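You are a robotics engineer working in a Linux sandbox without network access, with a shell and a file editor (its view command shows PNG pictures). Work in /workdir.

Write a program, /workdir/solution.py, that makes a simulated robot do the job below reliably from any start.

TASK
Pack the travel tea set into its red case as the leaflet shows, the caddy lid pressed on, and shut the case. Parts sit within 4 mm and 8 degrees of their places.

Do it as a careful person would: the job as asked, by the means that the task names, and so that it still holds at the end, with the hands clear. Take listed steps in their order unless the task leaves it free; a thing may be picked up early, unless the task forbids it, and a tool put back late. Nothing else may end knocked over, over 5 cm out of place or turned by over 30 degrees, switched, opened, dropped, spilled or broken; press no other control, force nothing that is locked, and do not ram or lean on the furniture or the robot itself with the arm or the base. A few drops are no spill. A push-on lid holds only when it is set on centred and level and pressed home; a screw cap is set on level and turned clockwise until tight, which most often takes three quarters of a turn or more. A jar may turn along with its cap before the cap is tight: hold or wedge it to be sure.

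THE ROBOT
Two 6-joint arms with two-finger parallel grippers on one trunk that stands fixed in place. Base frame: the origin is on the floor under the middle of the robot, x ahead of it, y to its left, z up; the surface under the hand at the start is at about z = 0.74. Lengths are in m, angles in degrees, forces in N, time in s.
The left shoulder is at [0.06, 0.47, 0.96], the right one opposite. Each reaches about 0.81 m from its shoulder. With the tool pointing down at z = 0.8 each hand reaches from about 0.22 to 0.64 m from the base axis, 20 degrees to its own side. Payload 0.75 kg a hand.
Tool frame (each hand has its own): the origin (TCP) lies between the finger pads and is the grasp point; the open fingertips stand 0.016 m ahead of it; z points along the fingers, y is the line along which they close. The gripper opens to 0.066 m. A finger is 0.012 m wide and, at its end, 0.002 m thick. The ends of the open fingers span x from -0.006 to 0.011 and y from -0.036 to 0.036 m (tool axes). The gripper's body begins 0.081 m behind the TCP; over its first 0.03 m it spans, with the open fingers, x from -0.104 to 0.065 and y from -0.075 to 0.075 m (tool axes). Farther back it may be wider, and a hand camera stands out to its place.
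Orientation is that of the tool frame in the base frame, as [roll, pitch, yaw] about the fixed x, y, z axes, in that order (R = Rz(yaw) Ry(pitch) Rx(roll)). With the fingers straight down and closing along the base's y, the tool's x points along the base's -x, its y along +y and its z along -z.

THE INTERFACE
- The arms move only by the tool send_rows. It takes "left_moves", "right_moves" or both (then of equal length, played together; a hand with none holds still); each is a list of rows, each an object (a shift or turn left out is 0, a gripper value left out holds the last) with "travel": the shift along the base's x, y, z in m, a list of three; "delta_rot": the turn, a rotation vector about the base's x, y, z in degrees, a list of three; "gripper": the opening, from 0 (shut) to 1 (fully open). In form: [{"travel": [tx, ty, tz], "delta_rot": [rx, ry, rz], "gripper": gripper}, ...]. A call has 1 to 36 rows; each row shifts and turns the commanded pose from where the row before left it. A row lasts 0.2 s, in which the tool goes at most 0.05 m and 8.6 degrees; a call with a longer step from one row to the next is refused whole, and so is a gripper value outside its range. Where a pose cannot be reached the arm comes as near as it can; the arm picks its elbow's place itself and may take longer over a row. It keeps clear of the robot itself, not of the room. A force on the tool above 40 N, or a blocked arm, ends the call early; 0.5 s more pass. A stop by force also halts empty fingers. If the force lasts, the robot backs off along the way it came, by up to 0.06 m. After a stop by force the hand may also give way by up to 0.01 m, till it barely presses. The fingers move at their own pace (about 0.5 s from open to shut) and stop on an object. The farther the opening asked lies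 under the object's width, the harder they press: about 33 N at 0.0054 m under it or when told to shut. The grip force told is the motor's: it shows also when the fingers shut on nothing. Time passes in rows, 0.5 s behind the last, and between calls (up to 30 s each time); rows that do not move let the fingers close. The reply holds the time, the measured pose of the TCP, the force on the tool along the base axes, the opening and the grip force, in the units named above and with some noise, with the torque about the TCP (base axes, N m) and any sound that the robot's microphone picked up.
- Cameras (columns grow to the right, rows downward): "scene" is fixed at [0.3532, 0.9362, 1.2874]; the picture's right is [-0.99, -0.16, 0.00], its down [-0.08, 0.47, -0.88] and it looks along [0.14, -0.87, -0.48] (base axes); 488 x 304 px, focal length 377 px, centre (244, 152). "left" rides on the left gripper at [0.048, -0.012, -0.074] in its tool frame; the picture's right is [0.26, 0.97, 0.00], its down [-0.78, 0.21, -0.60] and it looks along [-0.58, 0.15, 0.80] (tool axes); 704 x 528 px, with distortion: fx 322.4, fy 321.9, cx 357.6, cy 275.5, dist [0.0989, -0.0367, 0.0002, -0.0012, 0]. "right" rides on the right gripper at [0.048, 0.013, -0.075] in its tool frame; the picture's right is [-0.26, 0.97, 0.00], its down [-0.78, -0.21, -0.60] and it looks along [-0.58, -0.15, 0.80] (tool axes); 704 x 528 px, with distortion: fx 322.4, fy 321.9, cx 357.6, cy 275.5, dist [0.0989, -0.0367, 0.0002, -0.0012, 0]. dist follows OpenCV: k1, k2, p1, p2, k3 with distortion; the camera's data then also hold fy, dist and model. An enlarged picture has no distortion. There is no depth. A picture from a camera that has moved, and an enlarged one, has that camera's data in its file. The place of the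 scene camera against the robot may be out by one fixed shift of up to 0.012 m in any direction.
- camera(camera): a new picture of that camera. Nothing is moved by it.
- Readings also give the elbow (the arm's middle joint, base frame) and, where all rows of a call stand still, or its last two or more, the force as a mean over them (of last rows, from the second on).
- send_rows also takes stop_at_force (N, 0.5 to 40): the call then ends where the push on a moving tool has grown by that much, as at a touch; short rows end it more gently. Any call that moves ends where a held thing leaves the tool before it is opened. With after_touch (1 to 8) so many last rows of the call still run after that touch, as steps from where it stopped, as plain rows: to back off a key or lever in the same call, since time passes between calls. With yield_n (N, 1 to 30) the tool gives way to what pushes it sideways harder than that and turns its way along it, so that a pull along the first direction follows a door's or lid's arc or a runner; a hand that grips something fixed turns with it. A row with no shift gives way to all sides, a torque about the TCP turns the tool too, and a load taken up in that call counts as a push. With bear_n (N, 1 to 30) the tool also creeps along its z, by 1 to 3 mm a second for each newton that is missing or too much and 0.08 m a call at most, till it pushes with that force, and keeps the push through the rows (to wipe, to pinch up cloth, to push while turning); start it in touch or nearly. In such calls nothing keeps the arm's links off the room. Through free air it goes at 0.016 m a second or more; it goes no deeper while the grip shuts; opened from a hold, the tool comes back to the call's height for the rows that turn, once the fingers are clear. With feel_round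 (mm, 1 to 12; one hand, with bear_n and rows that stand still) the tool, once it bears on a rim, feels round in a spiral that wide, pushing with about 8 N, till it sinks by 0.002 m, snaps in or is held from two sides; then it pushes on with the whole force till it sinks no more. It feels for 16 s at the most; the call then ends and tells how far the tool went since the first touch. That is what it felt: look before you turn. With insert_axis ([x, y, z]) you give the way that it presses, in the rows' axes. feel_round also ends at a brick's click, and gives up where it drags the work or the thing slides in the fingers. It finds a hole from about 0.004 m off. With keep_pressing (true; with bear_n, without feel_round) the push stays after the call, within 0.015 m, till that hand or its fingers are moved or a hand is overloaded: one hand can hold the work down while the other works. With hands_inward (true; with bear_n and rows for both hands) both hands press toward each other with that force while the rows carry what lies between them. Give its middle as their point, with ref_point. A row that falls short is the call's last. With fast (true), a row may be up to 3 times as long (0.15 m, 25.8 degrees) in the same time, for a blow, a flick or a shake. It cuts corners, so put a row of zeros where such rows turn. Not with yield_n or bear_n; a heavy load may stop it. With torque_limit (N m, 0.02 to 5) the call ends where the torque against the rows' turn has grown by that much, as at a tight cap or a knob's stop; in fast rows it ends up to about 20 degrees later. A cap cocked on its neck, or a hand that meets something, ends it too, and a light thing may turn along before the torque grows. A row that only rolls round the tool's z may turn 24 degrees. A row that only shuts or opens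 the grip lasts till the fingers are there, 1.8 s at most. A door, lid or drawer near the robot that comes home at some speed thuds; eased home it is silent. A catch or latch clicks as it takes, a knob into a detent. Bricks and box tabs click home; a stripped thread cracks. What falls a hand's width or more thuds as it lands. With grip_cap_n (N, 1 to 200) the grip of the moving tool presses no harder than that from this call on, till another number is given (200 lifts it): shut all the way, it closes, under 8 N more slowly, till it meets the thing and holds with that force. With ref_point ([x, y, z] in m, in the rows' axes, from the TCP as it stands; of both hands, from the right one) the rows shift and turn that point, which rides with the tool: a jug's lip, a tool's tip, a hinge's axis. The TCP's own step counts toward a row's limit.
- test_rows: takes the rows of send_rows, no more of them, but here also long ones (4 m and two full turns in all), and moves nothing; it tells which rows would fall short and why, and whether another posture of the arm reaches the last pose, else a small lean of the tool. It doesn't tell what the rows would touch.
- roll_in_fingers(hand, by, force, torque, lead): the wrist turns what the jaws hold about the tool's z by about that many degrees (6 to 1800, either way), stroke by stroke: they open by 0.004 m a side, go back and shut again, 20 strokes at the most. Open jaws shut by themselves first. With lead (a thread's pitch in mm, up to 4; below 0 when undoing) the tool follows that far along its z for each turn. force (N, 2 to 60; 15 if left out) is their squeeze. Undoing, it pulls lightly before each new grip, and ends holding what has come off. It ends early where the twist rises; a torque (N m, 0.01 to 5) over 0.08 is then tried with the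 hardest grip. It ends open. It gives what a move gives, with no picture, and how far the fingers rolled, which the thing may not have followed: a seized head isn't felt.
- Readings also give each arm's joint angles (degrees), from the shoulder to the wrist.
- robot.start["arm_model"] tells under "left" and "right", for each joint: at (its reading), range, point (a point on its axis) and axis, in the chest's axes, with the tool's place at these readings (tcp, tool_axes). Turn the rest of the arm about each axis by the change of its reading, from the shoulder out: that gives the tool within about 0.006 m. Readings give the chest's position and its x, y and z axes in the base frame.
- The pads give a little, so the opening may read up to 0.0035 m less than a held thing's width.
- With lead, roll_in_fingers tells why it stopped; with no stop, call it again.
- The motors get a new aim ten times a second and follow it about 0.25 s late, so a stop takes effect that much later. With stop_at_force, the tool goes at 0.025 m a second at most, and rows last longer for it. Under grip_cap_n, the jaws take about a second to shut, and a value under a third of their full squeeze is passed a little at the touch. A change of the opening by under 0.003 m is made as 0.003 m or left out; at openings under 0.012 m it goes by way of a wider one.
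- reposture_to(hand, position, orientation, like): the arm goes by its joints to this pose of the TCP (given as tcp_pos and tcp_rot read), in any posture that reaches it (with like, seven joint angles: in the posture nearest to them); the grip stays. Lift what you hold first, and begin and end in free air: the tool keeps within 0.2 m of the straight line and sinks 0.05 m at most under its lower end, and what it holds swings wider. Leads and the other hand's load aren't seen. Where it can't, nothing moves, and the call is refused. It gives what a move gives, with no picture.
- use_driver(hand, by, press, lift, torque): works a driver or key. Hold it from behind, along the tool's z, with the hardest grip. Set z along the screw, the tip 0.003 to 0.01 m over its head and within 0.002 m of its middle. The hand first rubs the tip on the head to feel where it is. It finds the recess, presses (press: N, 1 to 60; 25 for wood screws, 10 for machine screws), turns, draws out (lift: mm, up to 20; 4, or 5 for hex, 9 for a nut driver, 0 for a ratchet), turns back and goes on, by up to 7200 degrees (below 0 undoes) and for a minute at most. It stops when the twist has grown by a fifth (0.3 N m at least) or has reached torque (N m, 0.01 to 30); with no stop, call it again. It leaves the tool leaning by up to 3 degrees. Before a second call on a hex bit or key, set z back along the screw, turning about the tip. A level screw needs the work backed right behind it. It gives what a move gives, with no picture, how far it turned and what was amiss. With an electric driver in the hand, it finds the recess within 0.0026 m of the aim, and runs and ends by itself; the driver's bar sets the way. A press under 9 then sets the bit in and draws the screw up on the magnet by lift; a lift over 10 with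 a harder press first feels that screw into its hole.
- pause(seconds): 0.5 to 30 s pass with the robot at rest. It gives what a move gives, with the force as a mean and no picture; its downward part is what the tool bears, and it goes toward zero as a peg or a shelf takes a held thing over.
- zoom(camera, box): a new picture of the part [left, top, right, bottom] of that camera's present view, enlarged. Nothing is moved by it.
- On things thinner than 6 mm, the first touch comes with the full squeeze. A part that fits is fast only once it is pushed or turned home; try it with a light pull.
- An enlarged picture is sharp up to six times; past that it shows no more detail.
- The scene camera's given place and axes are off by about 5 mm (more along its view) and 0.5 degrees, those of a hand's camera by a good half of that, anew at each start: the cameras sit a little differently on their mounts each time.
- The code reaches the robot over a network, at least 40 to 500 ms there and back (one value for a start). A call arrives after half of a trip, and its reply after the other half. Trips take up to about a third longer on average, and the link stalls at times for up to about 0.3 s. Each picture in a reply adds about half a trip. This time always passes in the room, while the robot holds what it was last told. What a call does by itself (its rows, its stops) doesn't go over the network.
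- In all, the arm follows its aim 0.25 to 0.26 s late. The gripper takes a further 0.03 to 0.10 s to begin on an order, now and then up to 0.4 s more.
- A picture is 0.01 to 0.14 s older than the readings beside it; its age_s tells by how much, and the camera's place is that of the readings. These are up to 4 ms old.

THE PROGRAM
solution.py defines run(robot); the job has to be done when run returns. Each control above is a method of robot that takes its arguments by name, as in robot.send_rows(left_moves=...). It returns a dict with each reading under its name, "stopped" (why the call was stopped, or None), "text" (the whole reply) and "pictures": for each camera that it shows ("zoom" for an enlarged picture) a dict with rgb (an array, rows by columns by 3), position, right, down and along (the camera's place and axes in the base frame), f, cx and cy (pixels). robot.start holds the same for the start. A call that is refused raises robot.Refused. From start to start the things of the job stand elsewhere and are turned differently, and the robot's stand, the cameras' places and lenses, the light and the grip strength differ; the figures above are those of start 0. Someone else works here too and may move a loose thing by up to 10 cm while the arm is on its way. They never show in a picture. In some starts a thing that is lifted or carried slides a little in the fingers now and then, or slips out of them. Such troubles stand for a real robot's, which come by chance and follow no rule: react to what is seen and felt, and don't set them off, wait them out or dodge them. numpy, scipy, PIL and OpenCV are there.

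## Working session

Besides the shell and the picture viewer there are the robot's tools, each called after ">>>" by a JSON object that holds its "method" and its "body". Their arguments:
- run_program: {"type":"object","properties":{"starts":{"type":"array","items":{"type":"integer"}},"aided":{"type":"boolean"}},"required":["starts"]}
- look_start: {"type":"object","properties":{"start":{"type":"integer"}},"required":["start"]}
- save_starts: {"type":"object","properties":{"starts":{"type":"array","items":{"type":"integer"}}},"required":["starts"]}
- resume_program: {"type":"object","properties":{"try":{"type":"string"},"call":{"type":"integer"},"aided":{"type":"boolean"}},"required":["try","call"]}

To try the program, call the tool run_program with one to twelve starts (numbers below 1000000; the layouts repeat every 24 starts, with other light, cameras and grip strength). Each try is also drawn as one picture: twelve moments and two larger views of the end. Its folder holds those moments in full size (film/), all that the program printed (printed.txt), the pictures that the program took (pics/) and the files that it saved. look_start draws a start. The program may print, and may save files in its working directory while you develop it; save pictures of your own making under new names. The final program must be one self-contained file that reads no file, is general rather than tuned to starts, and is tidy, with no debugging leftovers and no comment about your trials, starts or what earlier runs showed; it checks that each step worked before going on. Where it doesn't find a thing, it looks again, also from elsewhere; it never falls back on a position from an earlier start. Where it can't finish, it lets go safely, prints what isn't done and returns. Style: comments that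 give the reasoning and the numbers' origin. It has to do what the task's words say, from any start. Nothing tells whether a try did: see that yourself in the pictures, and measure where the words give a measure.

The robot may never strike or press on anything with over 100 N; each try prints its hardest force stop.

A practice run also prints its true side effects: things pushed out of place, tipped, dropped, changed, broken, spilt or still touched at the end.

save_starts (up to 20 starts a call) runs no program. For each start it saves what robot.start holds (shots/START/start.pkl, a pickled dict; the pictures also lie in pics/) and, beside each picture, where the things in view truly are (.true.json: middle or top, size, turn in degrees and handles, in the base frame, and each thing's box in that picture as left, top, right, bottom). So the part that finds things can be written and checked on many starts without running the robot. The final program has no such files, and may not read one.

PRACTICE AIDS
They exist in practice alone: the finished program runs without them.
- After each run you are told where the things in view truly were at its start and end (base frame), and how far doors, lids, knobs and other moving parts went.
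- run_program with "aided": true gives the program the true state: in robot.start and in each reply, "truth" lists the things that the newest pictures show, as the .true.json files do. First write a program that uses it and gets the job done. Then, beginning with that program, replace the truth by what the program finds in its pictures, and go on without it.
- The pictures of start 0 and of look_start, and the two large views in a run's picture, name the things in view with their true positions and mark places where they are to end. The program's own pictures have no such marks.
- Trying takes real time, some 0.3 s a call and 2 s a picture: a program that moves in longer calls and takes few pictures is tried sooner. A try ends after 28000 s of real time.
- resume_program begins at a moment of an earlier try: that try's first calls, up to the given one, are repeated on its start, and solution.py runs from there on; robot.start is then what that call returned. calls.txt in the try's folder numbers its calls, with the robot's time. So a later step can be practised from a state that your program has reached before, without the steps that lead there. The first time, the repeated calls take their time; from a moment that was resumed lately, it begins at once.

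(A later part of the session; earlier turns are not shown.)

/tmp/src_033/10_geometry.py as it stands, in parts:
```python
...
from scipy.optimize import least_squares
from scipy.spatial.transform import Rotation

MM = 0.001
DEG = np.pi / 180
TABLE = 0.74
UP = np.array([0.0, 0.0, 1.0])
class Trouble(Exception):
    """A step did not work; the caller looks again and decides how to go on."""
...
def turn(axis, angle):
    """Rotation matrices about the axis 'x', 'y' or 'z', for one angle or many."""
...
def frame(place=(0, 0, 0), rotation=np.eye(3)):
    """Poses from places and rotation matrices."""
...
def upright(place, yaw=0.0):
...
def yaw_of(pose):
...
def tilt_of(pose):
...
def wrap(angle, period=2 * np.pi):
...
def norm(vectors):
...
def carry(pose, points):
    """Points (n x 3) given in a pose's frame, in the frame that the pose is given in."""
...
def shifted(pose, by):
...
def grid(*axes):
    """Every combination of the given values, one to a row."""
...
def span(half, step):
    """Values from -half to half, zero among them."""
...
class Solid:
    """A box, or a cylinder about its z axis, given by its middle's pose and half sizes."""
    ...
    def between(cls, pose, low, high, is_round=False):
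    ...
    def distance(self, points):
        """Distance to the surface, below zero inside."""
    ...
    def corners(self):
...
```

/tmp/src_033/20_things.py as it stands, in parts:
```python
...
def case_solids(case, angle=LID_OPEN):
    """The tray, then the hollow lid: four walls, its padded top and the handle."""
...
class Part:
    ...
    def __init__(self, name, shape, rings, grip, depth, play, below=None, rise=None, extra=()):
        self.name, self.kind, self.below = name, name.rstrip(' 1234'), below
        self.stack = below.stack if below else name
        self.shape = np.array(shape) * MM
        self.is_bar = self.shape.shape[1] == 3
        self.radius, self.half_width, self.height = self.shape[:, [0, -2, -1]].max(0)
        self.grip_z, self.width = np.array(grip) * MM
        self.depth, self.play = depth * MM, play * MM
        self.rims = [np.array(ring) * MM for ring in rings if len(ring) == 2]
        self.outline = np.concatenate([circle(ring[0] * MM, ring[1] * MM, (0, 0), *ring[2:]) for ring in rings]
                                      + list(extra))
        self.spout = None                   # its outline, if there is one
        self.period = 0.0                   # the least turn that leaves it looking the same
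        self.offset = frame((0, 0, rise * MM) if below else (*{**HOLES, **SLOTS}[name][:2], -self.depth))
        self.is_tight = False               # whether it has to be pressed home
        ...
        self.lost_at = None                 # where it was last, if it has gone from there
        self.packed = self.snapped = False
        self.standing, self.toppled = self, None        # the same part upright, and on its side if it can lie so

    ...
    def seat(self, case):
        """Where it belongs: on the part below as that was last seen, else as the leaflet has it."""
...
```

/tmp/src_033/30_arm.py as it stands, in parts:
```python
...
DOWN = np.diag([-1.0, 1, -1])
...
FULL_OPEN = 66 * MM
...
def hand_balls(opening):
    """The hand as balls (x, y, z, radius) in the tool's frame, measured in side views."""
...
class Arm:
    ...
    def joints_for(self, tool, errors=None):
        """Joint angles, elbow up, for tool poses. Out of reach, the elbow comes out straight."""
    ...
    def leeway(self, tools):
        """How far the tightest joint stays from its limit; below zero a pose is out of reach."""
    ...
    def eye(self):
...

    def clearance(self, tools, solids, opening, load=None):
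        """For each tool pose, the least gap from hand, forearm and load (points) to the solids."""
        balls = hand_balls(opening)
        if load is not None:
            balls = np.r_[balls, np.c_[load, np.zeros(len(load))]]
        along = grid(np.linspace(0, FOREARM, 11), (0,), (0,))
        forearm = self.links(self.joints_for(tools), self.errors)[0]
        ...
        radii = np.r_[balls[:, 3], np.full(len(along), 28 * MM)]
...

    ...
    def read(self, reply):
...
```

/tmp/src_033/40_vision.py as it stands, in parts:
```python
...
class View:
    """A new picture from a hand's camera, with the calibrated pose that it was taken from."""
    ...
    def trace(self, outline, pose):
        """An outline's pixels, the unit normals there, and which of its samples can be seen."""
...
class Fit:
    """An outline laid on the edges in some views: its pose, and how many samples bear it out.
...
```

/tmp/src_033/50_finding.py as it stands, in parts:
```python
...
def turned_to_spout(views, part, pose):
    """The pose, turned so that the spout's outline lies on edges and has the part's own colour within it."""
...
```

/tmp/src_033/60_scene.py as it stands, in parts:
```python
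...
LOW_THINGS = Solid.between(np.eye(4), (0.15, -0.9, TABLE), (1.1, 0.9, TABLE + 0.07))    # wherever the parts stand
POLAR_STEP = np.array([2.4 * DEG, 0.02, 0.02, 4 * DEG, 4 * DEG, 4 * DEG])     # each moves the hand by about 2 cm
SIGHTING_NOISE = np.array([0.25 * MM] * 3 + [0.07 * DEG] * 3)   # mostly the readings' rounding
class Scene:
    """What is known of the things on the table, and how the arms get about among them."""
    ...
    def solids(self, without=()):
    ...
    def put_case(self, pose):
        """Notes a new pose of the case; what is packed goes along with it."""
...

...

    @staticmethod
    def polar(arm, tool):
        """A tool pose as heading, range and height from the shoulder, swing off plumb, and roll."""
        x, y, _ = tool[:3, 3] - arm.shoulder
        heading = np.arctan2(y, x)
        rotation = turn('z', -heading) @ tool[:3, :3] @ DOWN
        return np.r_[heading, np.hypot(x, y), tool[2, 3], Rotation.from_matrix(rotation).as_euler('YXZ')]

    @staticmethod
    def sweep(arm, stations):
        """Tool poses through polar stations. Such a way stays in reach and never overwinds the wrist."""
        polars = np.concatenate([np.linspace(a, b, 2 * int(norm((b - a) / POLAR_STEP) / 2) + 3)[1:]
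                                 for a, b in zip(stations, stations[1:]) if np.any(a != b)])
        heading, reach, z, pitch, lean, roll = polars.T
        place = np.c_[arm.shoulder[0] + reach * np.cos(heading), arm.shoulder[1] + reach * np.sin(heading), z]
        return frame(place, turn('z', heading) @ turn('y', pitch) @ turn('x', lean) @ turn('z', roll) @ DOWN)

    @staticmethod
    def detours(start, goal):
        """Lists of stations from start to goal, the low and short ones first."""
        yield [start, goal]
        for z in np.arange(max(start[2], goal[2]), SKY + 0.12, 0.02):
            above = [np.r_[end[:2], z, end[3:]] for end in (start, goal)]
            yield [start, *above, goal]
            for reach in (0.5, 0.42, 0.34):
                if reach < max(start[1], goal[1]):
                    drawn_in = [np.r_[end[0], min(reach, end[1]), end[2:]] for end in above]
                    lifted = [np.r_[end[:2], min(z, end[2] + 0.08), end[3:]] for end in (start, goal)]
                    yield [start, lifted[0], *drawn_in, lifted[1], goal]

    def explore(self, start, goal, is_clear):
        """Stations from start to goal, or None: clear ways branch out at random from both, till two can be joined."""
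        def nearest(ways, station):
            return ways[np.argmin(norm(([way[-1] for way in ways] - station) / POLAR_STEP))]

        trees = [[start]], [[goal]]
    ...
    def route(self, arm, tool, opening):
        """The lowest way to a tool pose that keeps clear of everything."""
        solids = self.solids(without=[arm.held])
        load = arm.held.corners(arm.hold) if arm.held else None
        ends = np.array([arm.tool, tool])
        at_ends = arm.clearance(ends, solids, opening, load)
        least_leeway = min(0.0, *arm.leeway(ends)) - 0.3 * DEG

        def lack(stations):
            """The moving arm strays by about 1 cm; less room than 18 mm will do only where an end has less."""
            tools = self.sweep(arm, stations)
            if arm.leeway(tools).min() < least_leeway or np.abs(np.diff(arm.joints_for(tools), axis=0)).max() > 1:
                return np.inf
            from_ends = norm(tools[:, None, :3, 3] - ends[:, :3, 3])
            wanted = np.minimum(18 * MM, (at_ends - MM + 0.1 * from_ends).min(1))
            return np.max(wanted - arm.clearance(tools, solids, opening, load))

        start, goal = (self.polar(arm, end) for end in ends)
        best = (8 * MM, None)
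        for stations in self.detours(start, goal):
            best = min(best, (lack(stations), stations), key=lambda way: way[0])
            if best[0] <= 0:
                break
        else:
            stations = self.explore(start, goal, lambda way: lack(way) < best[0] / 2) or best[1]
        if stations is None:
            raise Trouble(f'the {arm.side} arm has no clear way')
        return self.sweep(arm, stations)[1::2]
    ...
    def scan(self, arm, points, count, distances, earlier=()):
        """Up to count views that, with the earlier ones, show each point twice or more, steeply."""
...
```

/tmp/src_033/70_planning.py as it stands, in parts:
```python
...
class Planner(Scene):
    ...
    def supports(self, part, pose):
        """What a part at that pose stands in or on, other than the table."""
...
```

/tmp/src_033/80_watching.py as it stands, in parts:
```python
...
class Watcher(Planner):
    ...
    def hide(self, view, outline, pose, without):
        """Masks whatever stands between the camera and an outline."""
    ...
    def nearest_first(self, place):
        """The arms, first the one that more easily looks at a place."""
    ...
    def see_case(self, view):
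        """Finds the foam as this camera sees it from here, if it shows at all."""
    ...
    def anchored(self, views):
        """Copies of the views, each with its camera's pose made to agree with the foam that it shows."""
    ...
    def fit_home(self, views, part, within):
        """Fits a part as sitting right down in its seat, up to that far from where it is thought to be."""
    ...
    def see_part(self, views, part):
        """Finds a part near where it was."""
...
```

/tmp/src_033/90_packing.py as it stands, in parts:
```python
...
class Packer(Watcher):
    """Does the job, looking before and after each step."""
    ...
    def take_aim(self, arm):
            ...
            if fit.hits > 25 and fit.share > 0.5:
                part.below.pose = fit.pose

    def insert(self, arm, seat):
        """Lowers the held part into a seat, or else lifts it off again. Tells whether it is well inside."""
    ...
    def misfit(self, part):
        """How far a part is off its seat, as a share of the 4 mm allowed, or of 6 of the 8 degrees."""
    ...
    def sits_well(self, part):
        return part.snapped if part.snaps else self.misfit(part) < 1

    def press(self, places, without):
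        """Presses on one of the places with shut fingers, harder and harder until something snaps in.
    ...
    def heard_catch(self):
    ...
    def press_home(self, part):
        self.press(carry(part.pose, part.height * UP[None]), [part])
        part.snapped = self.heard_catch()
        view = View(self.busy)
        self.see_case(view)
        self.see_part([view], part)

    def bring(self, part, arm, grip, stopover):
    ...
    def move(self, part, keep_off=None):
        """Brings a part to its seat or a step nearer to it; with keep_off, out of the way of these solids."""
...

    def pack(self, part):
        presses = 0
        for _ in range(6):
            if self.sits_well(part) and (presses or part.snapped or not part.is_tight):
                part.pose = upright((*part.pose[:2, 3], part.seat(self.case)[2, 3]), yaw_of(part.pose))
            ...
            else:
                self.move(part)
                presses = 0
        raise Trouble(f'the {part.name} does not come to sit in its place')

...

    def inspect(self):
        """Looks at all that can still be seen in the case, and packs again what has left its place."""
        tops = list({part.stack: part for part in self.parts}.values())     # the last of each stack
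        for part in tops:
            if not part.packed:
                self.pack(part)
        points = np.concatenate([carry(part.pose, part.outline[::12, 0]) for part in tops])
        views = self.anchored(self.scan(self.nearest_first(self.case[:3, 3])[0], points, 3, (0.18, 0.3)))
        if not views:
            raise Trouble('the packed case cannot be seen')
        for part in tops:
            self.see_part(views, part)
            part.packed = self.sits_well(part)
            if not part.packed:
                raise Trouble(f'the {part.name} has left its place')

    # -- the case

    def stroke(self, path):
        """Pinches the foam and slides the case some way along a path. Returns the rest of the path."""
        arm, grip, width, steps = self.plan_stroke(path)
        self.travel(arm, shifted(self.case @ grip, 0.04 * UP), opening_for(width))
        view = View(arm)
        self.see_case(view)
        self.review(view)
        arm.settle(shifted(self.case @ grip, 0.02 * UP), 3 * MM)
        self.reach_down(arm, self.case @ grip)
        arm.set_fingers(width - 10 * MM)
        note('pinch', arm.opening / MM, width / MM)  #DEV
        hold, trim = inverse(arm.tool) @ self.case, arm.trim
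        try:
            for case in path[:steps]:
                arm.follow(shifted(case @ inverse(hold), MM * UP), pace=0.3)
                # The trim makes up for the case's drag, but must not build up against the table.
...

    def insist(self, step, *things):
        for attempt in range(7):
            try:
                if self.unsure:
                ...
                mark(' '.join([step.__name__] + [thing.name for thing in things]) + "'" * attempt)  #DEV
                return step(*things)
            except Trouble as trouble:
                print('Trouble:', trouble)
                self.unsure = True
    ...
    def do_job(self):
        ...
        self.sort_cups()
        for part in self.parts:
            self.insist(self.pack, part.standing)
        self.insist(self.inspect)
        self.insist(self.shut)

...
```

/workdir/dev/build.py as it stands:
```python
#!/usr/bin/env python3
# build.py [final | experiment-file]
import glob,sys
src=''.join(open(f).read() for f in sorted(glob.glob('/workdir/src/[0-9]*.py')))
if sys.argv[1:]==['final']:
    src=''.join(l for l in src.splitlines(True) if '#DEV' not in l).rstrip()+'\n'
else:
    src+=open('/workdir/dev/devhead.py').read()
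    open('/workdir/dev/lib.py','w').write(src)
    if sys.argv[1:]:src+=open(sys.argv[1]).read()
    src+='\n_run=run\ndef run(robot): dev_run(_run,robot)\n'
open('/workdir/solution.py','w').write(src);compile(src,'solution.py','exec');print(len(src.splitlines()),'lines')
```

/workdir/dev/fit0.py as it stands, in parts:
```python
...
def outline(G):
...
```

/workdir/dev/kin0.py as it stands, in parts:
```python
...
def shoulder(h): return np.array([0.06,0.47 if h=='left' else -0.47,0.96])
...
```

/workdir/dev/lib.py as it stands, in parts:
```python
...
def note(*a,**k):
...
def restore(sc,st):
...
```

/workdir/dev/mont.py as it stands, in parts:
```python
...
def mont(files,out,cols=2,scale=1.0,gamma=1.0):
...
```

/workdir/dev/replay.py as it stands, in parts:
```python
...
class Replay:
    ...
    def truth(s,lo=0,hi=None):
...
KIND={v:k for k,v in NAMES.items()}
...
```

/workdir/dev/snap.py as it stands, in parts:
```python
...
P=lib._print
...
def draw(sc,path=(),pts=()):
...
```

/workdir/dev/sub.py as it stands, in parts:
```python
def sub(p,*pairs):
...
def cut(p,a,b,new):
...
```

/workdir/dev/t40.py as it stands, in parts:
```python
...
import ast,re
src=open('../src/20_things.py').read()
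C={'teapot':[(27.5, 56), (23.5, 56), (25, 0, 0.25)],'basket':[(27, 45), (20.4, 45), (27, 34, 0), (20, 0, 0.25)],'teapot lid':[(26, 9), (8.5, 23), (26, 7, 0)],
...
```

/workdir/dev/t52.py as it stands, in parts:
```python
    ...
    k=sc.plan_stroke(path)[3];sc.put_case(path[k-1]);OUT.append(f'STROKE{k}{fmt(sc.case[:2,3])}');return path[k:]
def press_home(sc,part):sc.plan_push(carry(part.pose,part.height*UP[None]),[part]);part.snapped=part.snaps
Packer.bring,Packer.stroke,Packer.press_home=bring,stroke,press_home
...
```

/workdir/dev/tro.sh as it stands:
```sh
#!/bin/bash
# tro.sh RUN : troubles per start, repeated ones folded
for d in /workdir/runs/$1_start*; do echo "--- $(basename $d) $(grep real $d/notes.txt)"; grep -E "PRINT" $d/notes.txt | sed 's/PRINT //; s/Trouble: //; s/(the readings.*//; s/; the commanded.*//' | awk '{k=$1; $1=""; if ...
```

```bash
cd /workdir && python3 - <<'E'
import sys;sys.path.insert(0,'dev')
from sub import *
sub('10_geometry.py',"""from scipy.spatial.transform""","""from scipy.sparse.csgraph import dijkstra
from scipy.spatial import cKDTree
from scipy.spatial.transform""")
sub('30_arm.py',"""    def clearance(self, tools, solids, opening, load=None):
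        \"\"\"For each tool pose, the least gap from hand, forearm and load (points) to the solids.\"\"\"
        balls = hand_balls(opening)
        if load is not None:
            balls = np.r_[balls, np.c_[load, np.zeros(len(load))]]
""","""    def clearance(self, tools, solids, opening, loaded=False):
        \"\"\"For each tool pose, the least gap to the solids from hand and forearm, and if loaded from what is held.\"\"\"
        balls = hand_balls(opening)
        if loaded and self.held:
            load = self.held.corners(np.eye(4))
            if self.held.is_bar:            # a small part would fit between its ends
                load = np.r_[load, load * (0.4, 1, 1)]
            balls = np.r_[balls, np.c_[carry(self.hold, load), np.zeros(len(load))]]
""")
sub('60_scene.py',"""    @staticmethod
    def sweep(arm, stations):
        \"\"\"Tool poses through polar stations. Such a way stays in reach and never overwinds the wrist.\"\"\"
        polars = np.concatenate([np.linspace(a, b, 2 * int(norm((b - a) / POLAR_STEP) / 2) + 3)[1:]
                                 for a, b in zip(stations, stations[1:]) if np.any(a != b)])
        heading, reach, z, pitch, lean, roll = polars.T
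        place = np.c_[arm.shoulder[0] + reach * np.cos(heading), arm.shoulder[1] + reach * np.sin(heading), z]
        return frame(place, turn('z', heading) @ turn('y', pitch) @ turn('x', lean) @ turn('z', roll) @ DOWN)
""","""    @staticmethod
    def tools_at(arm, polars):
        heading, reach, z, pitch, lean, roll = polars.T
        place = np.c_[arm.shoulder[0] + reach * np.cos(heading), arm.shoulder[1] + reach * np.sin(heading), z]
        return frame(place, turn('z', heading) @ turn('y', pitch) @ turn('x', lean) @ turn('z', roll) @ DOWN)

    def sweep(self, arm, stations):
        \"\"\"Tool poses through polar stations. Such a way stays in reach and never overwinds the wrist.\"\"\"
        legs = [np.linspace(a, b, 2 * int(norm((b - a) / POLAR_STEP) / 2) + 3)[1:]
                for a, b in zip(stations, stations[1:]) if np.any(a != b)]
        return self.tools_at(arm, np.concatenate(legs))

    @staticmethod
    def low_way(start, goal, lacks):
        \"\"\"Stations for carrying: round other things rather than over them, as crockery breaks in a long fall.

        It is the cheapest way through a lattice about the direct one. lacks tells how much room stations lack.
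        \"\"\"
        way, low = (goal - start) / POLAR_STEP, min(start[2], goal[2])
        aside = np.r_[-way[1], way[0], 0, 0, 0, 0] / (norm(way[:2]) + 1e-9)
        nodes = grid(np.linspace(0, 1, int(norm(way) / 0.7) + 2), span(7, 0.7),
                     np.arange(low, max(start[2], goal[2], low + 0.08) + 0.02, 0.01))
        stations = start + nodes[:, :2] @ [way, aside] * POLAR_STEP
        stations[:, 2] = nodes[:, 2]
        stations = np.r_[[start, goal], stations]
        # Being 3 cm higher doubles the cost of a step. The 3 mm to spare are for the corners that steps cut.
        costs = 1 + ((stations[:, 2] - low) / 0.03) ** 2 + np.clip(lacks(stations) / MM + 3, 0, 100) ** 2
        tree = cKDTree(stations / POLAR_STEP)
        steps = tree.sparse_distance_matrix(tree, 1.3, output_type='coo_matrix')
        onward, chosen = dijkstra(steps.multiply(costs), indices=1, return_predecessors=True)[1], [0]
        while onward[chosen[-1]] > 1:
            chosen.append(onward[chosen[-1]])
        stations = stations[chosen + [1]]
        return [start, *(stations[:-2] + stations[1:-1] + stations[2:]) / 3, goal]
""","""        load = arm.held.corners(arm.hold) if arm.held else None
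        ends = np.array([arm.tool, tool])
        at_ends = arm.clearance(ends, solids, opening, load)
        least_leeway = min(0.0, *arm.leeway(ends)) - 0.3 * DEG

        def lack(stations):
            \"\"\"The moving arm strays by about 1 cm; less room than 18 mm will do only where an end has less.\"\"\"
            tools = self.sweep(arm, stations)
            if arm.leeway(tools).min() < least_leeway or np.abs(np.diff(arm.joints_for(tools), axis=0)).max() > 1:
                return np.inf
            from_ends = norm(tools[:, None, :3, 3] - ends[:, :3, 3])
            wanted = np.minimum(18 * MM, (at_ends - MM + 0.1 * from_ends).min(1))
            return np.max(wanted - arm.clearance(tools, solids, opening, load))

        start, goal = (self.polar(arm, end) for end in ends)
""","""        ends = np.array([arm.tool, tool])
        at_ends = arm.clearance(ends, solids, opening, loaded=True)
        least_leeway = min(0.0, *arm.leeway(ends)) - 0.3 * DEG

        def lacks(tools):
            \"\"\"The moving arm strays by about 1 cm; less room than 18 mm will do only where an end has less.\"\"\"
            from_ends = norm(tools[:, None, :3, 3] - ends[:, :3, 3])
            wanted = np.minimum(18 * MM, (at_ends - MM + 0.1 * from_ends).min(1))
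            wanted[arm.leeway(tools) < least_leeway] = np.inf
            return wanted - arm.clearance(tools, solids, opening, loaded=True)

        def lack(stations):
            tools = self.sweep(arm, stations)
            flips = np.abs(np.diff(arm.joints_for(tools), axis=0)).max() > 1
            return np.inf if flips else lacks(tools).max()

        start, goal = (self.polar(arm, end) for end in ends)
        if arm.held:
            stations = self.low_way(start, goal, lambda polars: lacks(self.tools_at(arm, polars)))
            note('low way', len(stations), lack(stations) / MM)  #DEV
            if lack(stations) < 2 * MM:
                return self.sweep(arm, stations)[1::2]
""","""        load = arm.held.corners(arm.hold) if arm.held else None
        return tools[arm.clearance(tools, self.solids(without=[arm.held]), FULL_OPEN, load) > 30 * MM]""",
"""        return tools[arm.clearance(tools, self.solids(without=[arm.held]), FULL_OPEN, loaded=True) > 30 * MM]""")
E
python3 dev/build.py
cat > dev/t93.py <<'E'
# carrying routes replayed: heights of the part's foot, old and new
from snap import *
from mont import mont
ims=[];tot=[]
low=Scene.low_way
for run in sys.argv[1:]:
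    R=Replay(run);sc=R.scene;sc.__class__=Packer;calls=R.calls
    for a,b in zip(calls,calls[1:]):
        A,B=R.keep['snap'][a],R.keep['snap'][b]
        for k in (0,1):
            if A['arms'][k]['held'] is None or B['arms'][k]['held'] is None:continue
            restore(sc,B);goal=sc.arms[k].tool;restore(sc,A);arm=sc.arms[k]
            if norm((goal-arm.tool)[:3,3])<.04:continue
            t0=time.time();Scene.low_way=staticmethod(low);new=sc.route(arm,goal,arm.opening);t=time.time()-t0;s=NOTES[-1] if 'low way' in NOTES[-1] else NOTES[-2]
            Scene.low_way=staticmethod(lambda s,g,l:[s,s-[0,0,.3,0,0,0],g]);old=sc.route(arm,goal,arm.opening)
            row=[]
            for w in (old,new):
                p=w@arm.hold;h=(p[:,2,3]-TABLE)/MM;off=case_solids(sc.case)[0].distance(p[:,:3,3]*(1,1,0)+(0,0,.76))>0
                row+=[len(w),h[off].mean() if off.any() else 0,h[off].max(initial=0),max(tilt_of(q) for q in p)/DEG]
            tot.append(row+[t,float(s.split()[-1])>=2])
            if len(sys.argv)<4:P(run[4:],a,'%-10s'%arm.held.name,np.int32(row),s.split()[-1],'%.1fs'%t)
            if arm.held.name in('jug','teapot','basket','tongs'):ims.append(draw(sc,pts=(new@arm.hold)[:,:3,3]))
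tot=np.array(tot);P(len(tot),np.round(tot.mean(0),2),np.round(np.percentile(tot,90,0),1));mont(ims[:9],'/workdir/dev/m.png',3)
E
python3 dev/t93.py 033_start54 033_start52
```

```text
2560 lines
start54 90 tongs      [26 64 66  1 49 51 55  1] -1.00 1.8s
start54 123 tongs      [10  0  0 28 30  0  0 28] -3.61 2.1s
start54 149 tongs      [ 14 172 239  26  31  47  60  30] -0.69 2.3s
start54 179 tongs      [17 67 70  2 31 51 59  2] -1.00 1.1s
start54 225 scoop      [ 9 21 22 11 25 20 22 13] -29.11 0.8s
start54 254 scoop      [17 53 53  2 30 48 62  2] -3.43 1.1s
start54 305 teapot     [18 69 74  7 41 26 59  7] -2.39 2.0s
start54 347 basket     [ 8 67 85  9 10 43 73  0] 1.79 0.5s
start54 399 teapot lid [ 34 160 173  36  34 160 173  36] 2.03 3.9s
start52 87 tongs      [13 66 69  1 28 43 61  1] -1.00 1.0s
start52 129 scoop      [18 88 91  1 24 41 62  1] -1.00 0.8s
start52 173 teapot     [19 69 72  0 38 29 61  0] -2.36 1.9s
start52 225 basket     [ 10  76 101  12   9  95 121   3] 2.98 1.2s
start52 282 teapot lid [ 15  94 103   1  27  51  60   1] -2.35 1.4s
start52 319 jug        [ 31 105 117  34  73  42  65  34] -0.33 3.1s
start52 366 strainer   [ 9 86 99  0  9 86 99  0] 2.20 1.0s
start52 459 caddy      [18 87 94  2 26 48 59  2] 1.91 1.3s
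start52 495 stopper    [ 5 22 22  0 14 22 22  0] -6.44 0.7s
start52 526 stopper    [16 94 98  0 24 44 55  0] 0.48 1.2s
start52 588 caddy lid  [ 12 106 116   0  24  33  60   0] 1.13 1.0s
start52 644 cup 1      [14 53 53  1 26 26 52  1] 0.55 1.2s
start52 683 cup 2      [10 65 70  0 25 32 61  0] -1.00 1.0s
start52 720 cup 3      [14 54 54  0 19 39 59  0] -2.48 1.0s
start52 754 cup 4      [12 53 53  0 30 25 60  0] 1.18 1.4s
24 [15.38 75.03 83.59  7.75 28.21 46.31 63.89  7.24  1.45  0.12] [ 23.9 106.1 117.2  28.2  40.1  76.   91.8  30.    2.2   0.7]
```

View /workdir/dev/m.png

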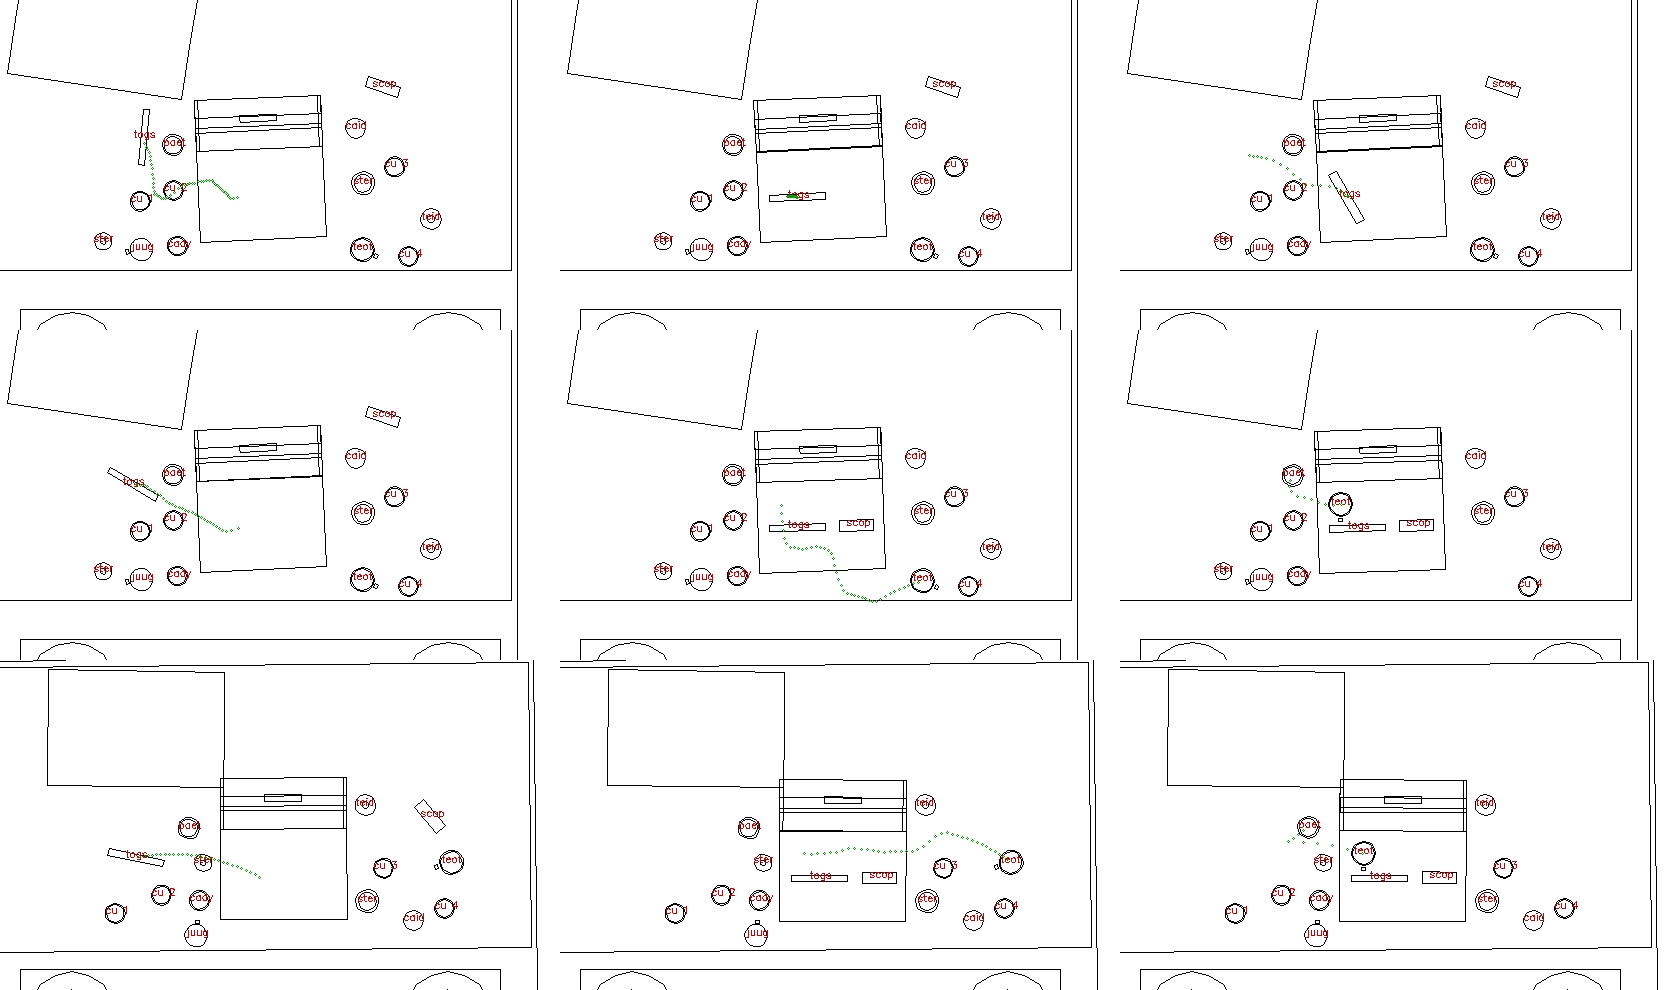

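```bash
cd /workdir && python3 - <<'E'
import sys;sys.path.insert(0,'dev')
from sub import *
sub('60_scene.py',"""    @staticmethod
    def low_way(start, goal, lacks):""","""    def low_way(self, arm, start, goal, lacks):""",
"lacks tells how much room stations lack.","lacks tells how much room tool poses lack.",
"""        # Being 3 cm higher doubles the cost of a step. The 3 mm to spare are for the corners that steps cut.
        costs = 1 + ((stations[:, 2] - low) / 0.03) ** 2 + np.clip(lacks(stations) / MM + 3, 0, 100) ** 2
""","""        tools = self.tools_at(arm, stations)
        brink = np.maximum(self.table.distance(tools[:, :3, 3]) + 0.08, 0)      # from there a part may roll off
        # Being 3 cm higher doubles the cost of a step. The 3 mm to spare are for the corners that steps cut.
        costs = 1 + ((stations[:, 2] - low + 2 * brink) / 0.03) ** 2 + np.clip(lacks(tools) / MM + 3, 0, 100) ** 2
""","(stations[:-2] + stations[1:-1] + stations[2:]) / 3","(stations[:-2] + 2 * stations[1:-1] + stations[2:]) / 4",
"self.low_way(start, goal, lambda polars: lacks(self.tools_at(arm, polars)))","self.low_way(arm, start, goal, lacks)",
"if lack(stations) < 2 * MM:","if lack(stations) < 3 * MM:",
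"""        solids = self.solids(without=[arm.held])
        ends =""","""        solids = self.solids(without=[arm.held]) + [TABLE_TOP]
        ends =""",
"POLAR_STEP = np","TABLE_TOP = Solid.between(np.eye(4), (0, -1, 0), (2, 1, TABLE))\nPOLAR_STEP = np")
E
python3 dev/build.py; sed -i 's/staticmethod(low)/low/; s/staticmethod(lambda s,g,l:\[s,s-\[0,0,.3,0,0,0\],g\])/(lambda _,a,s,g,l:[s,s-[0,0,.3,0,0,0],g])/; s/>=2\])/>=3])/' dev/t93.py
(python3 dev/t93.py 033_start{48,49,50} > /tmp/a.txt &  python3 dev/t93.py 033_start{53,54,56} > /tmp/b.txt; wait); cat /tmp/a.txt /tmp/b.txt
grep -h -B0 -A0 "push\|=====" runs/03[023]_*/notes.txt | awk '/=====/{s=$4} s=="stopper"&&/push/{l=$NF; p=$3; if(p>=30)printf "%s ", l} /=====/&&$4=="caddy"&&$5=="lid"{print ""}' | sed 's/\[[^,]*,[^,]*,//g; s/\]//g' | tr '\n' '|'
```

```text
2562 lines
52 [1.552e+01 7.800e+01 9.034e+01 7.130e+00 2.900e+01 3.927e+01 5.885e+01
 6.150e+00 2.240e+00 2.000e-02] [ 23.8 112.8 129.8  24.7  49.1  56.2  81.1  24.5   3.8   0. ]
43 [17.23 77.08 85.33  5.68 34.09 37.17 57.2   5.42  2.5   0.  ] [ 24.8 107.6 115.4  13.7  55.2  48.2  72.   15.5   4.2   0. ]
-2.12 -2.22 |-3.96 -4.06 |-2.56 -2.56 |-3.25 -3.23 |-3.22 -3.32 |-2.04 -2.03 |-0.99 -0.99 |-0.32 |-3.25 -3.01 |-0.9 -0.92 |-2.96 -2.96 |-1.51 -1.41 |-4.42 -4.52 -0.35 -0.45 -0.37 -0.47 -1.23 -1.33 |-3.19 -3.18 |-1.5 -1.43 |-1.17 -1.17 |-3.56 |-0.91 -1.12 ||-0.67 -0.67 |-0.6 -0.69 |-2.77 -2.77 |
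```

```bash
cd /workdir && python3 - <<'E'
import sys;sys.path.insert(0,'dev')
from sub import *
sub('20_things.py',"self.packed = self.snapped = False","self.packed = self.is_home = False")
sub('90_packing.py',"""                part.below.pose = fit.pose
""","""                # It is off its own seat by no more than its play. The rest is an error in the case's place.
                off = (fit.pose - part.below.seat(self.case))[:3, 3]
                self.put_case(shifted(self.case, off * (1 - part.below.play / max(norm(off), part.below.play))))
                part.below.pose = fit.pose
""","return part.snapped if part.snaps else self.misfit(part) < 1","return part.is_home or (not part.snaps and self.misfit(part) < 1)",
"""        self.press(carry(part.pose, part.height * UP[None]), [part])
        part.snapped = self.heard_catch()
        view = View(self.busy)
        self.see_case(view)
        self.see_part([view], part)
""","""        top = carry(part.pose, part.height * UP[None])
        proud = top[0, 2] + self.press(top, [part]) - part.seat(self.case)[2, 3] - part.height
        part.is_home = self.heard_catch()
        view = View(self.busy)
        self.see_case(view)
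        self.see_part([view], part)
        if not part.snaps:                  # on the caddy's rim, the stopper would be felt 7 mm proud
            part.is_home = abs(proud) < 3 * MM and self.misfit(part) < 1.6
        note('pressed', proud / MM, self.misfit(part))  #DEV
""","presses or part.snapped or","presses or part.is_home or")
E
sed -i 's/part.snapped=part.snaps/part.is_home=True/' dev/t52.py; grep -n snapped src/*.py; python3 dev/build.py
cat > dev/t94.py <<'E'
# spouts in the inspection's views
from snap import *
for f in [f for r in sys.argv[1:] for f in sorted(glob.glob(f'/workdir/runs/{r}_start*'))]:
    if 'is packed' not in open(f+'/notes.txt').read():continue
    sc=load(f,'inspect');R=sc.R;a,b=R.keep['marks']['inspect'],R.keep['marks']['shut']
    views=sc.anchored([R.view(i) for i in R.calls if a<=i<b]);out=[]
    for p in sc.parts:
        if p.spout is None:continue
        t=[t for t in R.truth(a-30,b+30) if KIND.get(t['name'])==p.kind][-1]
        fit=sc.fit_home(views,p,2*MM);pose=turned_to_spout(views,p,fit.pose)
        seen=[v.trace(p.spout,p.pose)[2].sum() for v in views]
        F=Fit(views,p.spout,pose,[.3*MM]*3+[.1*DEG]*2+[DEG],(2,2))
        out.append('%s %d/%d err %4.0f seen %s %d/%d'%(p.name,fit.hits,fit.seen,wrap(yaw_of(pose)-t['yaw']*DEG)/DEG,np.array(seen),F.hits,F.seen))
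    P(f[14:17],f[23:],' | '.join(out))
E
python3 dev/t94.py 030 033
```

```text
2569 lines
030 26 teapot 74/114 err   -6 seen [40 24 40] 68/104 | jug 118/166 err    2 seen [26 23 26] 67/74
030 32 teapot 75/146 err   -7 seen [40 40 40] 71/120 | jug 123/176 err    0 seen [27 23 24] 64/73
030 34 teapot 76/137 err   -5 seen [40 40 40] 73/120 | jug 118/184 err    1 seen [27 27 26] 69/77
030 40 teapot 76/119 err   -7 seen [40 24 40] 70/104 | jug 83/113 err   -0 seen [27  9 27] 48/63
030 41 teapot 80/124 err   -4 seen [40 40 40] 78/120 | jug 115/178 err   -3 seen [26 26 27] 71/82
030 42 teapot 64/120 err   -3 seen [40 40 40] 64/120 | jug 134/183 err    0 seen [26 25 22] 54/69
030 43 teapot 62/106 err   -5 seen [24 32 40] 61/94 | jug 103/150 err   -2 seen [23 27 20] 56/64
030 44 teapot 68/138 err   -5 seen [24 40 40] 64/120 | jug 87/123 err   -0 seen [23  0 22] 37/43
030 46 teapot 69/104 err   -0 seen [24 40 40] 68/104 | jug 114/149 err   -0 seen [23 26 23] 54/62
030 47 teapot 67/104 err   -3 seen [24 40 40] 65/104 | jug 69/83 err   -1 seen [ 0 23 21] 36/40
033 49 teapot 50/80 err   -1 seen [ 0 40 40] 49/80 | jug 109/139 err   -2 seen [27 25 18] 64/68
033 50 teapot 53/68 err   -2 seen [24  0 40] 50/64 | jug 96/134 err    1 seen [16 26 22] 52/59
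033 51 teapot 68/120 err   -1 seen [40 40 40] 68/120 | jug 101/152 err    1 seen [25 22 25] 56/64
033 52 teapot 71/117 err   -5 seen [24 40 40] 66/104 | jug 86/220 err   11 seen [23 27 27] 36/92
033 53 teapot 74/148 err   -6 seen [40 40 40] 69/120 | jug 115/173 err   -4 seen [28 25 25] 69/77
033 55 teapot 65/104 err   -2 seen [24 40 40] 64/104 | jug 119/155 err    1 seen [24 17 23] 57/64
033 56 teapot 71/104 err   -2 seen [40 40 24] 69/104 | jug 81/124 err   -3 seen [24 26  0] 45/51
033 57 teapot 76/123 err   -6 seen [40 24 40] 69/104 | jug 121/170 err   -1 seen [25 12 27] 53/62
033 58 teapot 77/137 err   -5 seen [40 24 40] 77/120 | jug 108/155 err   -2 seen [24 25 18] 57/62
033 59 teapot 78/104 err   -1 seen [24 40 40] 78/104 | jug 98/118 err    1 seen [22 29 24] 65/70
```

```bash
cd /workdir && sed -i 's/fit=sc.fit_home(views,p,2\*MM);pose=turned_to_spout(views,p,fit.pose)/[sc.hide(v,p.spout,p.pose,[p]) for v in views];pose=turned_to_spout(views,p,p.pose);p2=turned_to_spout(views,p,p.seat(sc.case))/; s/out.append(.*/out.append("%s %3.0f %3.0f was %3.0f"%(p.name,*[wrap(yaw_of(q)-t["yaw"]*DEG)\/DEG for q in (pose,p2,p.pose)]))/' dev/t94.py && python3 dev/t94.py 029 030 032 033
```

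```text
029 24 teapot  -1   0 was  -1 | jug  -1   1 was   0
029 28 teapot   2   1 was   3 | jug   2   0 was   2
030 26 teapot  -1  -1 was  -0 | jug   0  -1 was   0
030 32 teapot  -2  -1 was   0 | jug  -1  -3 was  -1
030 34 teapot  -2  -1 was   0 | jug  -1  -1 was  -0
030 40 teapot  -2  -2 was  -3 | jug  -0  -1 was  -1
030 41 teapot  -0   1 was  -0 | jug   0  -0 was  -1
030 42 teapot   0   1 was  -1 | jug  -3  -0 was   0
030 43 teapot  -1   0 was  -1 | jug  -0   0 was  -0
030 44 teapot   0  -0 was   0 | jug  -0  -1 was  -0
030 46 teapot  -1  -1 was   0 | jug  -2  -1 was  -1
030 47 teapot  -0  -0 was  -1 | jug  -3  -2 was  -1
032 35 teapot  -1  -0 was  -0 | jug   0   1 was   0
032 36 teapot  -1  -1 was   0 | jug  -1  -2 was  -1
033 49 teapot   1  -0 was   2 | jug  -0  -0 was  -0
033 50 teapot  -1   0 was   0 | jug   0  -1 was   0
033 51 teapot  -1  -0 was  -0 | jug   0   1 was   0
033 52 teapot  -1  -0 was  -0 | jug   0  -1 was -11
033 53 teapot  -1  -2 was  -0 | jug  -0   1 was  -0
033 55 teapot  -0   0 was   1 | jug  -1   1 was   1
033 56 teapot  -1  -2 was   1 | jug  -2  -2 was  -1
033 57 teapot  -2  -2 was  -2 | jug  -1  -2 was  -1
033 58 teapot  -1  -2 was   0 | jug   1  -1 was  -0
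033 59 teapot  -1  -1 was   0 | jug   0   2 was   0
```

```bash
cd /workdir && python3 - <<'E'
import sys;sys.path.insert(0,'dev')
from sub import *
s=open('src/90_packing.py').read()
a=s.index("    def inspect(self):");b=s.index("    # -- the case\n")
s=s[:a]+'''    def inspect(self):
        """Looks at what shows of the packed parts, the top of each stack and the spouts, for any that is out of place."""
        packed = [part for part in self.parts if part.packed]
        if not packed:
            return
        tops = {part.stack: part for part in packed}.values()
        points = np.concatenate([carry(part.pose, part.outline[::12, 0]) for part in tops])
        views = self.anchored(self.scan(self.nearest_first(points.mean(0))[0], points, 3, (0.18, 0.3)))
        if not views:
            raise Trouble('the packed case cannot be seen')
        for part in packed:
            if part in tops:
                self.see_part(views, part)
            if part.spout is not None:
                seen = [self.hide(view, part.spout, part.pose, [part]).trace(part.spout, part.pose)[2] for view in views]
                if np.sum(seen) > len(part.spout) / 2:
                    part.pose = turned_to_spout(views, part, part.pose)
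            if part in tops or part.spout is not None:
                part.packed = self.sits_well(part)
            note('inspected', part.name, self.misfit(part), part.packed)  #DEV

    def pack_all(self):
        """Packs the parts in their order. The case is looked over after any trouble, and at the end."""
        for _ in range(2 * len(self.parts)):
            unpacked = [part.standing for part in self.parts if not part.packed]
            if not unpacked:
                return
            troubles = self.insist(self.pack, unpacked[0])
            if troubles or len(unpacked) == 1:
                self.insist(self.inspect)
        raise Trouble('the parts do not stay in their places')

'''+s[b:]
open('src/90_packing.py','w').write(s)
sub('90_packing.py',"""        for part in self.parts:
            self.insist(self.pack, part.standing)
        self.insist(self.inspect)
""","""        self.pack_all()
""","""    def insist(self, step, *things):
""","""    def insist(self, step, *things):
        \"\"\"Tries a step until it works. Returns how often there was trouble.\"\"\"
""","""                return step(*things)
""","""                step(*things)
                return attempt
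""","""    def pack(self, part):
        presses = 0
""","""    def uncover(self, part):
        \"\"\"Sets aside what sits on a part that has to be packed anew.\"\"\"
        for other in self.parts[::-1]:
            if part in self.supports(other, other.pose):
                other.packed = False
                self.move(other, case_solids(self.case))

    def pack(self, part):
        presses = 0
""","""            else:
                self.move(part)
                presses = 0""","""            else:
                self.uncover(part)
                self.move(part)
                presses = 0""")
E
python3 dev/build.py; cat dev/x13.py | head -50
```

```text
2593 lines
def topple(sc,part):
    grips,awk=grips_for(part);tilt=np.arctan2(-grips[:,2,0],-grips[:,2,2]);tw=part.toppled
    costs=sc.grips_at(part,part.pose,np.abs(tilt)>39*DEG)
    if not np.isfinite(costs.min()):return False
    a,k=np.unravel_index(costs.argmin(),costs.shape);arm=sc.arms[a]
    tg=grips_for(tw)[0];tt=np.arctan2(*-(inverse(tw.rest)@tg)[:,2,:3:2].T);g=tg[np.abs(tt-tilt[k]).argmin()]
    rng=np.random.default_rng(len(LOG))
    for n in range(3000):
        pose=upright((*(part.pose[:2,3]+rng.uniform(-1,1,2)*(.08+n/1e4)),TABLE),rng.uniform(-np.pi,np.pi));p=pose[:3,3]+.02*UP
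        if min(s.distance(p) for s in sc.solids([part]))<.05 or sc.table.distance(p)>-.08:continue
        with sc.supposing(gone=[part]):
            if sc.strain(arm,tw,pose,g[None])[0][0]<2:break
    else:return False
    sc.take(arm,part,sc.strain(arm,part,part.pose,grips[k:k+1])[1][0]@grips[k])
    arm.held=sc.exchange(part,tw);arm.hold=inverse(g);tw.pose=arm.tool@arm.hold
    try:sc.set_aside(arm,pose);sc.lose(tw)
    except Trouble as t:note('XX topple trouble',str(t))
    return True
def run(robot):
    sc=Packer(robot);sc.calibrate();sc.survey()
    for k in np.random.default_rng(int(sc.case[0,3]*1e4)).permutation([2,3,5,7,9,10]):
        part=sc.parts[k].standing;mark('topple '+part.name)
        try:
            if not topple(sc,part):note('XX skipped',part.name);continue
        except Trouble as t:note('XX could not topple',str(t))
        note('XX lying',part.name,*[str((t['centre'],t.get('tilt'))) for t in truth_of(part.kind) if t.get('tilt')]);mark('right '+part.name)
        sc.unsure=True
        try:sc.insist(sc.listen_afresh)
        except Trouble as t:note('XX FAILED',part.name);break
        note('XX done',part.name,part.pose[:3,3],*[str((t['centre'],t.get('tilt'))) for t in truth_of(part.kind) if norm(t['centre']-part.pose[:3,3])<.06])
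    sc.clear_hands()
```

```bash
cd /workdir && cat > dev/x14.py <<'E'
_pack=Packer.pack;STATE={}
def pack(sc,part):
    if not STATE:
        for k,a in((2,14),(5,-12)):STATE[k]=sc.parts[k].offset;sc.parts[k].offset=STATE[k]@upright((0,0,0),a*DEG)
    _pack(sc,part)
    if part.name=='strainer':
        for k in STATE:sc.parts[k].offset=STATE[k]
Packer.pack=pack
E
python3 dev/build.py dev/x14.py
```

```text
2601 lines
```

>>> {"method": "run_program", "body": {"starts": [52,54], "aided": true}}

```text
start 52: the program ran to its end; ended at 1487 s after 1087 calls; force stops 0; side effects: none; picture: runs/034_start52/film.png
truly, at the start (base frame, m): tea case middle [0.41, -0.06, 0.756], turned -90.0 degrees; clay teapot middle [0.435, -0.472, 0.769], turned -164.0 degrees; infuser basket middle [0.527, 0.176, 0.762], turned 121.0 degrees; teapot lid middle [0.581, -0.265, 0.752], turned 152.0 degrees; porcelain jug middle [0.263, 0.16, 0.774], turned 84.0 degrees; brass strainer middle [0.341, -0.269, 0.752], turned 79.0 degrees; small tea caddy middle [0.346, 0.151, 0.77], turned 91.0 degrees; caddy stopper middle [0.44, 0.141, 0.75], turned 148.0 degrees; small tea cup middle [0.315, 0.362, 0.758], turned -157.0 degrees; small tea cup middle [0.36, 0.246, 0.758], turned 20.0 degrees; small tea cup middle [0.423, -0.309, 0.758], turned -15.0 degrees; small tea cup middle [0.325, -0.462, 0.758], turned 95.0 degrees; bamboo tongs middle [0.448, 0.31, 0.748], turned -102.0 degrees; bamboo scoop middle [0.552, -0.426, 0.748], turned 40.0 degrees; caddy lid middle [0.292, -0.383, 0.756], turned -122.0 degrees; tea case lid middle [0.603, -0.06, 0.874], turned to 102.0 degrees (shut 0.0, open 102.0)
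truly, at the end (base frame, m): tea case middle [0.408, -0.055, 0.756], turned -91.0 degrees; clay teapot middle [0.46, 0.042, 0.783], turned -90.0 degrees; infuser basket middle [0.466, 0.043, 0.798], turned 104.0 degrees; teapot lid middle [0.466, 0.044, 0.826], turned 147.0 degrees; porcelain jug middle [0.462, -0.049, 0.787], turned -90.0 degrees; brass strainer middle [0.468, -0.049, 0.818], turned 49.0 degrees; small tea caddy middle [0.465, -0.14, 0.784], turned 32.0 degrees; small tea cup middle [0.344, -0.018, 0.772], turned 0.0 degrees; small tea cup middle [0.344, -0.091, 0.772], turned 13.0 degrees; small tea cup middle [0.342, -0.163, 0.772], turned 145.0 degrees; bamboo tongs middle [0.406, 0.003, 0.771], turned -91.0 degrees; bamboo scoop middle [0.404, -0.146, 0.771], turned 90.0 degrees; tea case lid middle [0.406, -0.055, 0.829], turned to -0.0 degrees (shut 0.0, open 102.0)
truly, parts that move: tea case lid turns from 0 (shut) to 102 (open) degrees: 102 at the start, 0 to 102 on the way, -0 at the end
The tea set is packed and the case is shut.

start 54: the program ran to its end; ended at 1009 s after 577 calls; force stops 0; side effects: none; picture: runs/034_start54/film.png
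truly, at the start (base frame, m): tea case middle [0.463, -0.005, 0.756], turned -88.0 degrees; clay teapot middle [0.321, -0.262, 0.769], turned -26.0 degrees; infuser basket middle [0.587, 0.215, 0.762], turned 69.0 degrees; teapot lid middle [0.4, -0.428, 0.752], turned -125.0 degrees; porcelain jug middle [0.325, 0.301, 0.774], turned -171.0 degrees; brass strainer middle [0.49, -0.259, 0.752], turned -82.0 degrees; small tea caddy middle [0.334, 0.205, 0.77], turned -80.0 degrees; caddy stopper middle [0.347, 0.391, 0.75], turned 150.0 degrees; small tea cup middle [0.473, 0.215, 0.758], turned -114.0 degrees; small tea cup middle [0.447, 0.298, 0.758], turned 59.0 degrees; small tea cup middle [0.53, -0.337, 0.758], turned -167.0 degrees; small tea cup middle [0.307, -0.372, 0.758], turned 149.0 degrees; bamboo tongs middle [0.606, 0.288, 0.748], turned 175.0 degrees; bamboo scoop middle [0.73, -0.309, 0.748], turned 71.0 degrees; caddy lid middle [0.627, -0.241, 0.756], turned 72.0 degrees; tea case lid middle [0.656, 0.003, 0.874], turned to 102.0 degrees (shut 0.0, open 102.0)
truly, at the end (base frame, m): tea case middle [0.464, -0.01, 0.756], turned -88.0 degrees; clay teapot middle [0.511, 0.089, 0.783], turned -79.0 degrees; infuser basket middle [0.519, 0.092, 0.798], turned 56.0 degrees; teapot lid middle [0.493, 0.055, 0.796], turned -22.0 degrees; porcelain jug middle [0.325, 0.301, 0.774], turned -171.0 degrees; brass strainer middle [0.49, -0.259, 0.752], turned -82.0 degrees; small tea caddy middle [0.334, 0.205, 0.77], turned -80.0 degrees; caddy stopper middle [0.347, 0.391, 0.75], turned 150.0 degrees; small tea cup middle [0.473, 0.215, 0.758], turned -114.0 degrees; small tea cup middle [0.447, 0.298, 0.758], turned 59.0 degrees; small tea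 cup middle [0.53, -0.337, 0.758], turned -167.0 degrees; small tea cup middle [0.307, -0.372, 0.758], turned 149.0 degrees; bamboo tongs middle [0.458, 0.047, 0.771], turned -87.0 degrees; bamboo scoop middle [0.464, -0.101, 0.771], turned 93.0 degrees; caddy lid middle [0.627, -0.241, 0.756], turned 72.0 degrees
truly, parts that move: tea case lid turns from 0 (shut) to 102 (open) degrees: 102 at the start, 102 to 102 on the way, 102 at the end
Not done, as no way on was found. The case is not shut. Not
```

```bash
cd /workdir; python3 dev/build.py; python3 dev/fin.py 034; bash dev/tro.sh 034; grep -h "low way" runs/034*/notes.txt | awk '{printf "%s ",$5}'; echo; grep -h "pressed\|inspected.*False" runs/034*/notes.txt; grep -n "=====" runs/034_start54/notes.txt | tail -4
```

```text
2593 lines
034_52 14 parts; worst teapot lid 2.5 mm, teapot 1 deg calls 1087 snap click takes 23 troubles 0
034_54 10 parts; worst stopper 519.0 mm, jug 83 deg calls 577 takes 11 troubles 7
--- 034_start52 [1087] real 1877.23 cpu 169.74 
[1085]  The tea set is packed and the case is shut. x1
--- 034_start54 [577] real 1121.88 cpu 186.31 
[424]  the teapot lid is not where it was x1
[494]  the teapot lid is nowhere to be seen x1
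[525]  the teapot lid is not where it was x5
[573]  Not done, as no way on was found. The case is not shut. Not packed: teapot lid, jug, strainer, caddy, stopper, ca
-1.73 -2.00 -2.00 0.58 1.80 -0.44 0.76 0.56 -3.88 0.50 -1.00 0.14 0.51 -1.80 0.30 1.41 -0.97 -2.64 -0.20 3.64 -1.00 -2.79 -1.43 -2.00 -2.77 -2.00 -2.00 3.89 1.39 
[523] pressed -0.19 0.58 
[595] pressed 0.08 0.23 
[742] inspected teapot 2.51 False 
[742] inspected jug 2.15 False 
210:[535] ===== pack teapot lid''' t 896.50 
223:[547] ===== pack teapot lid'''' t 925.00 
232:[559] ===== pack teapot lid''''' t 958.10 
241:[571] ===== pack teapot lid'''''' t 986.10 
```

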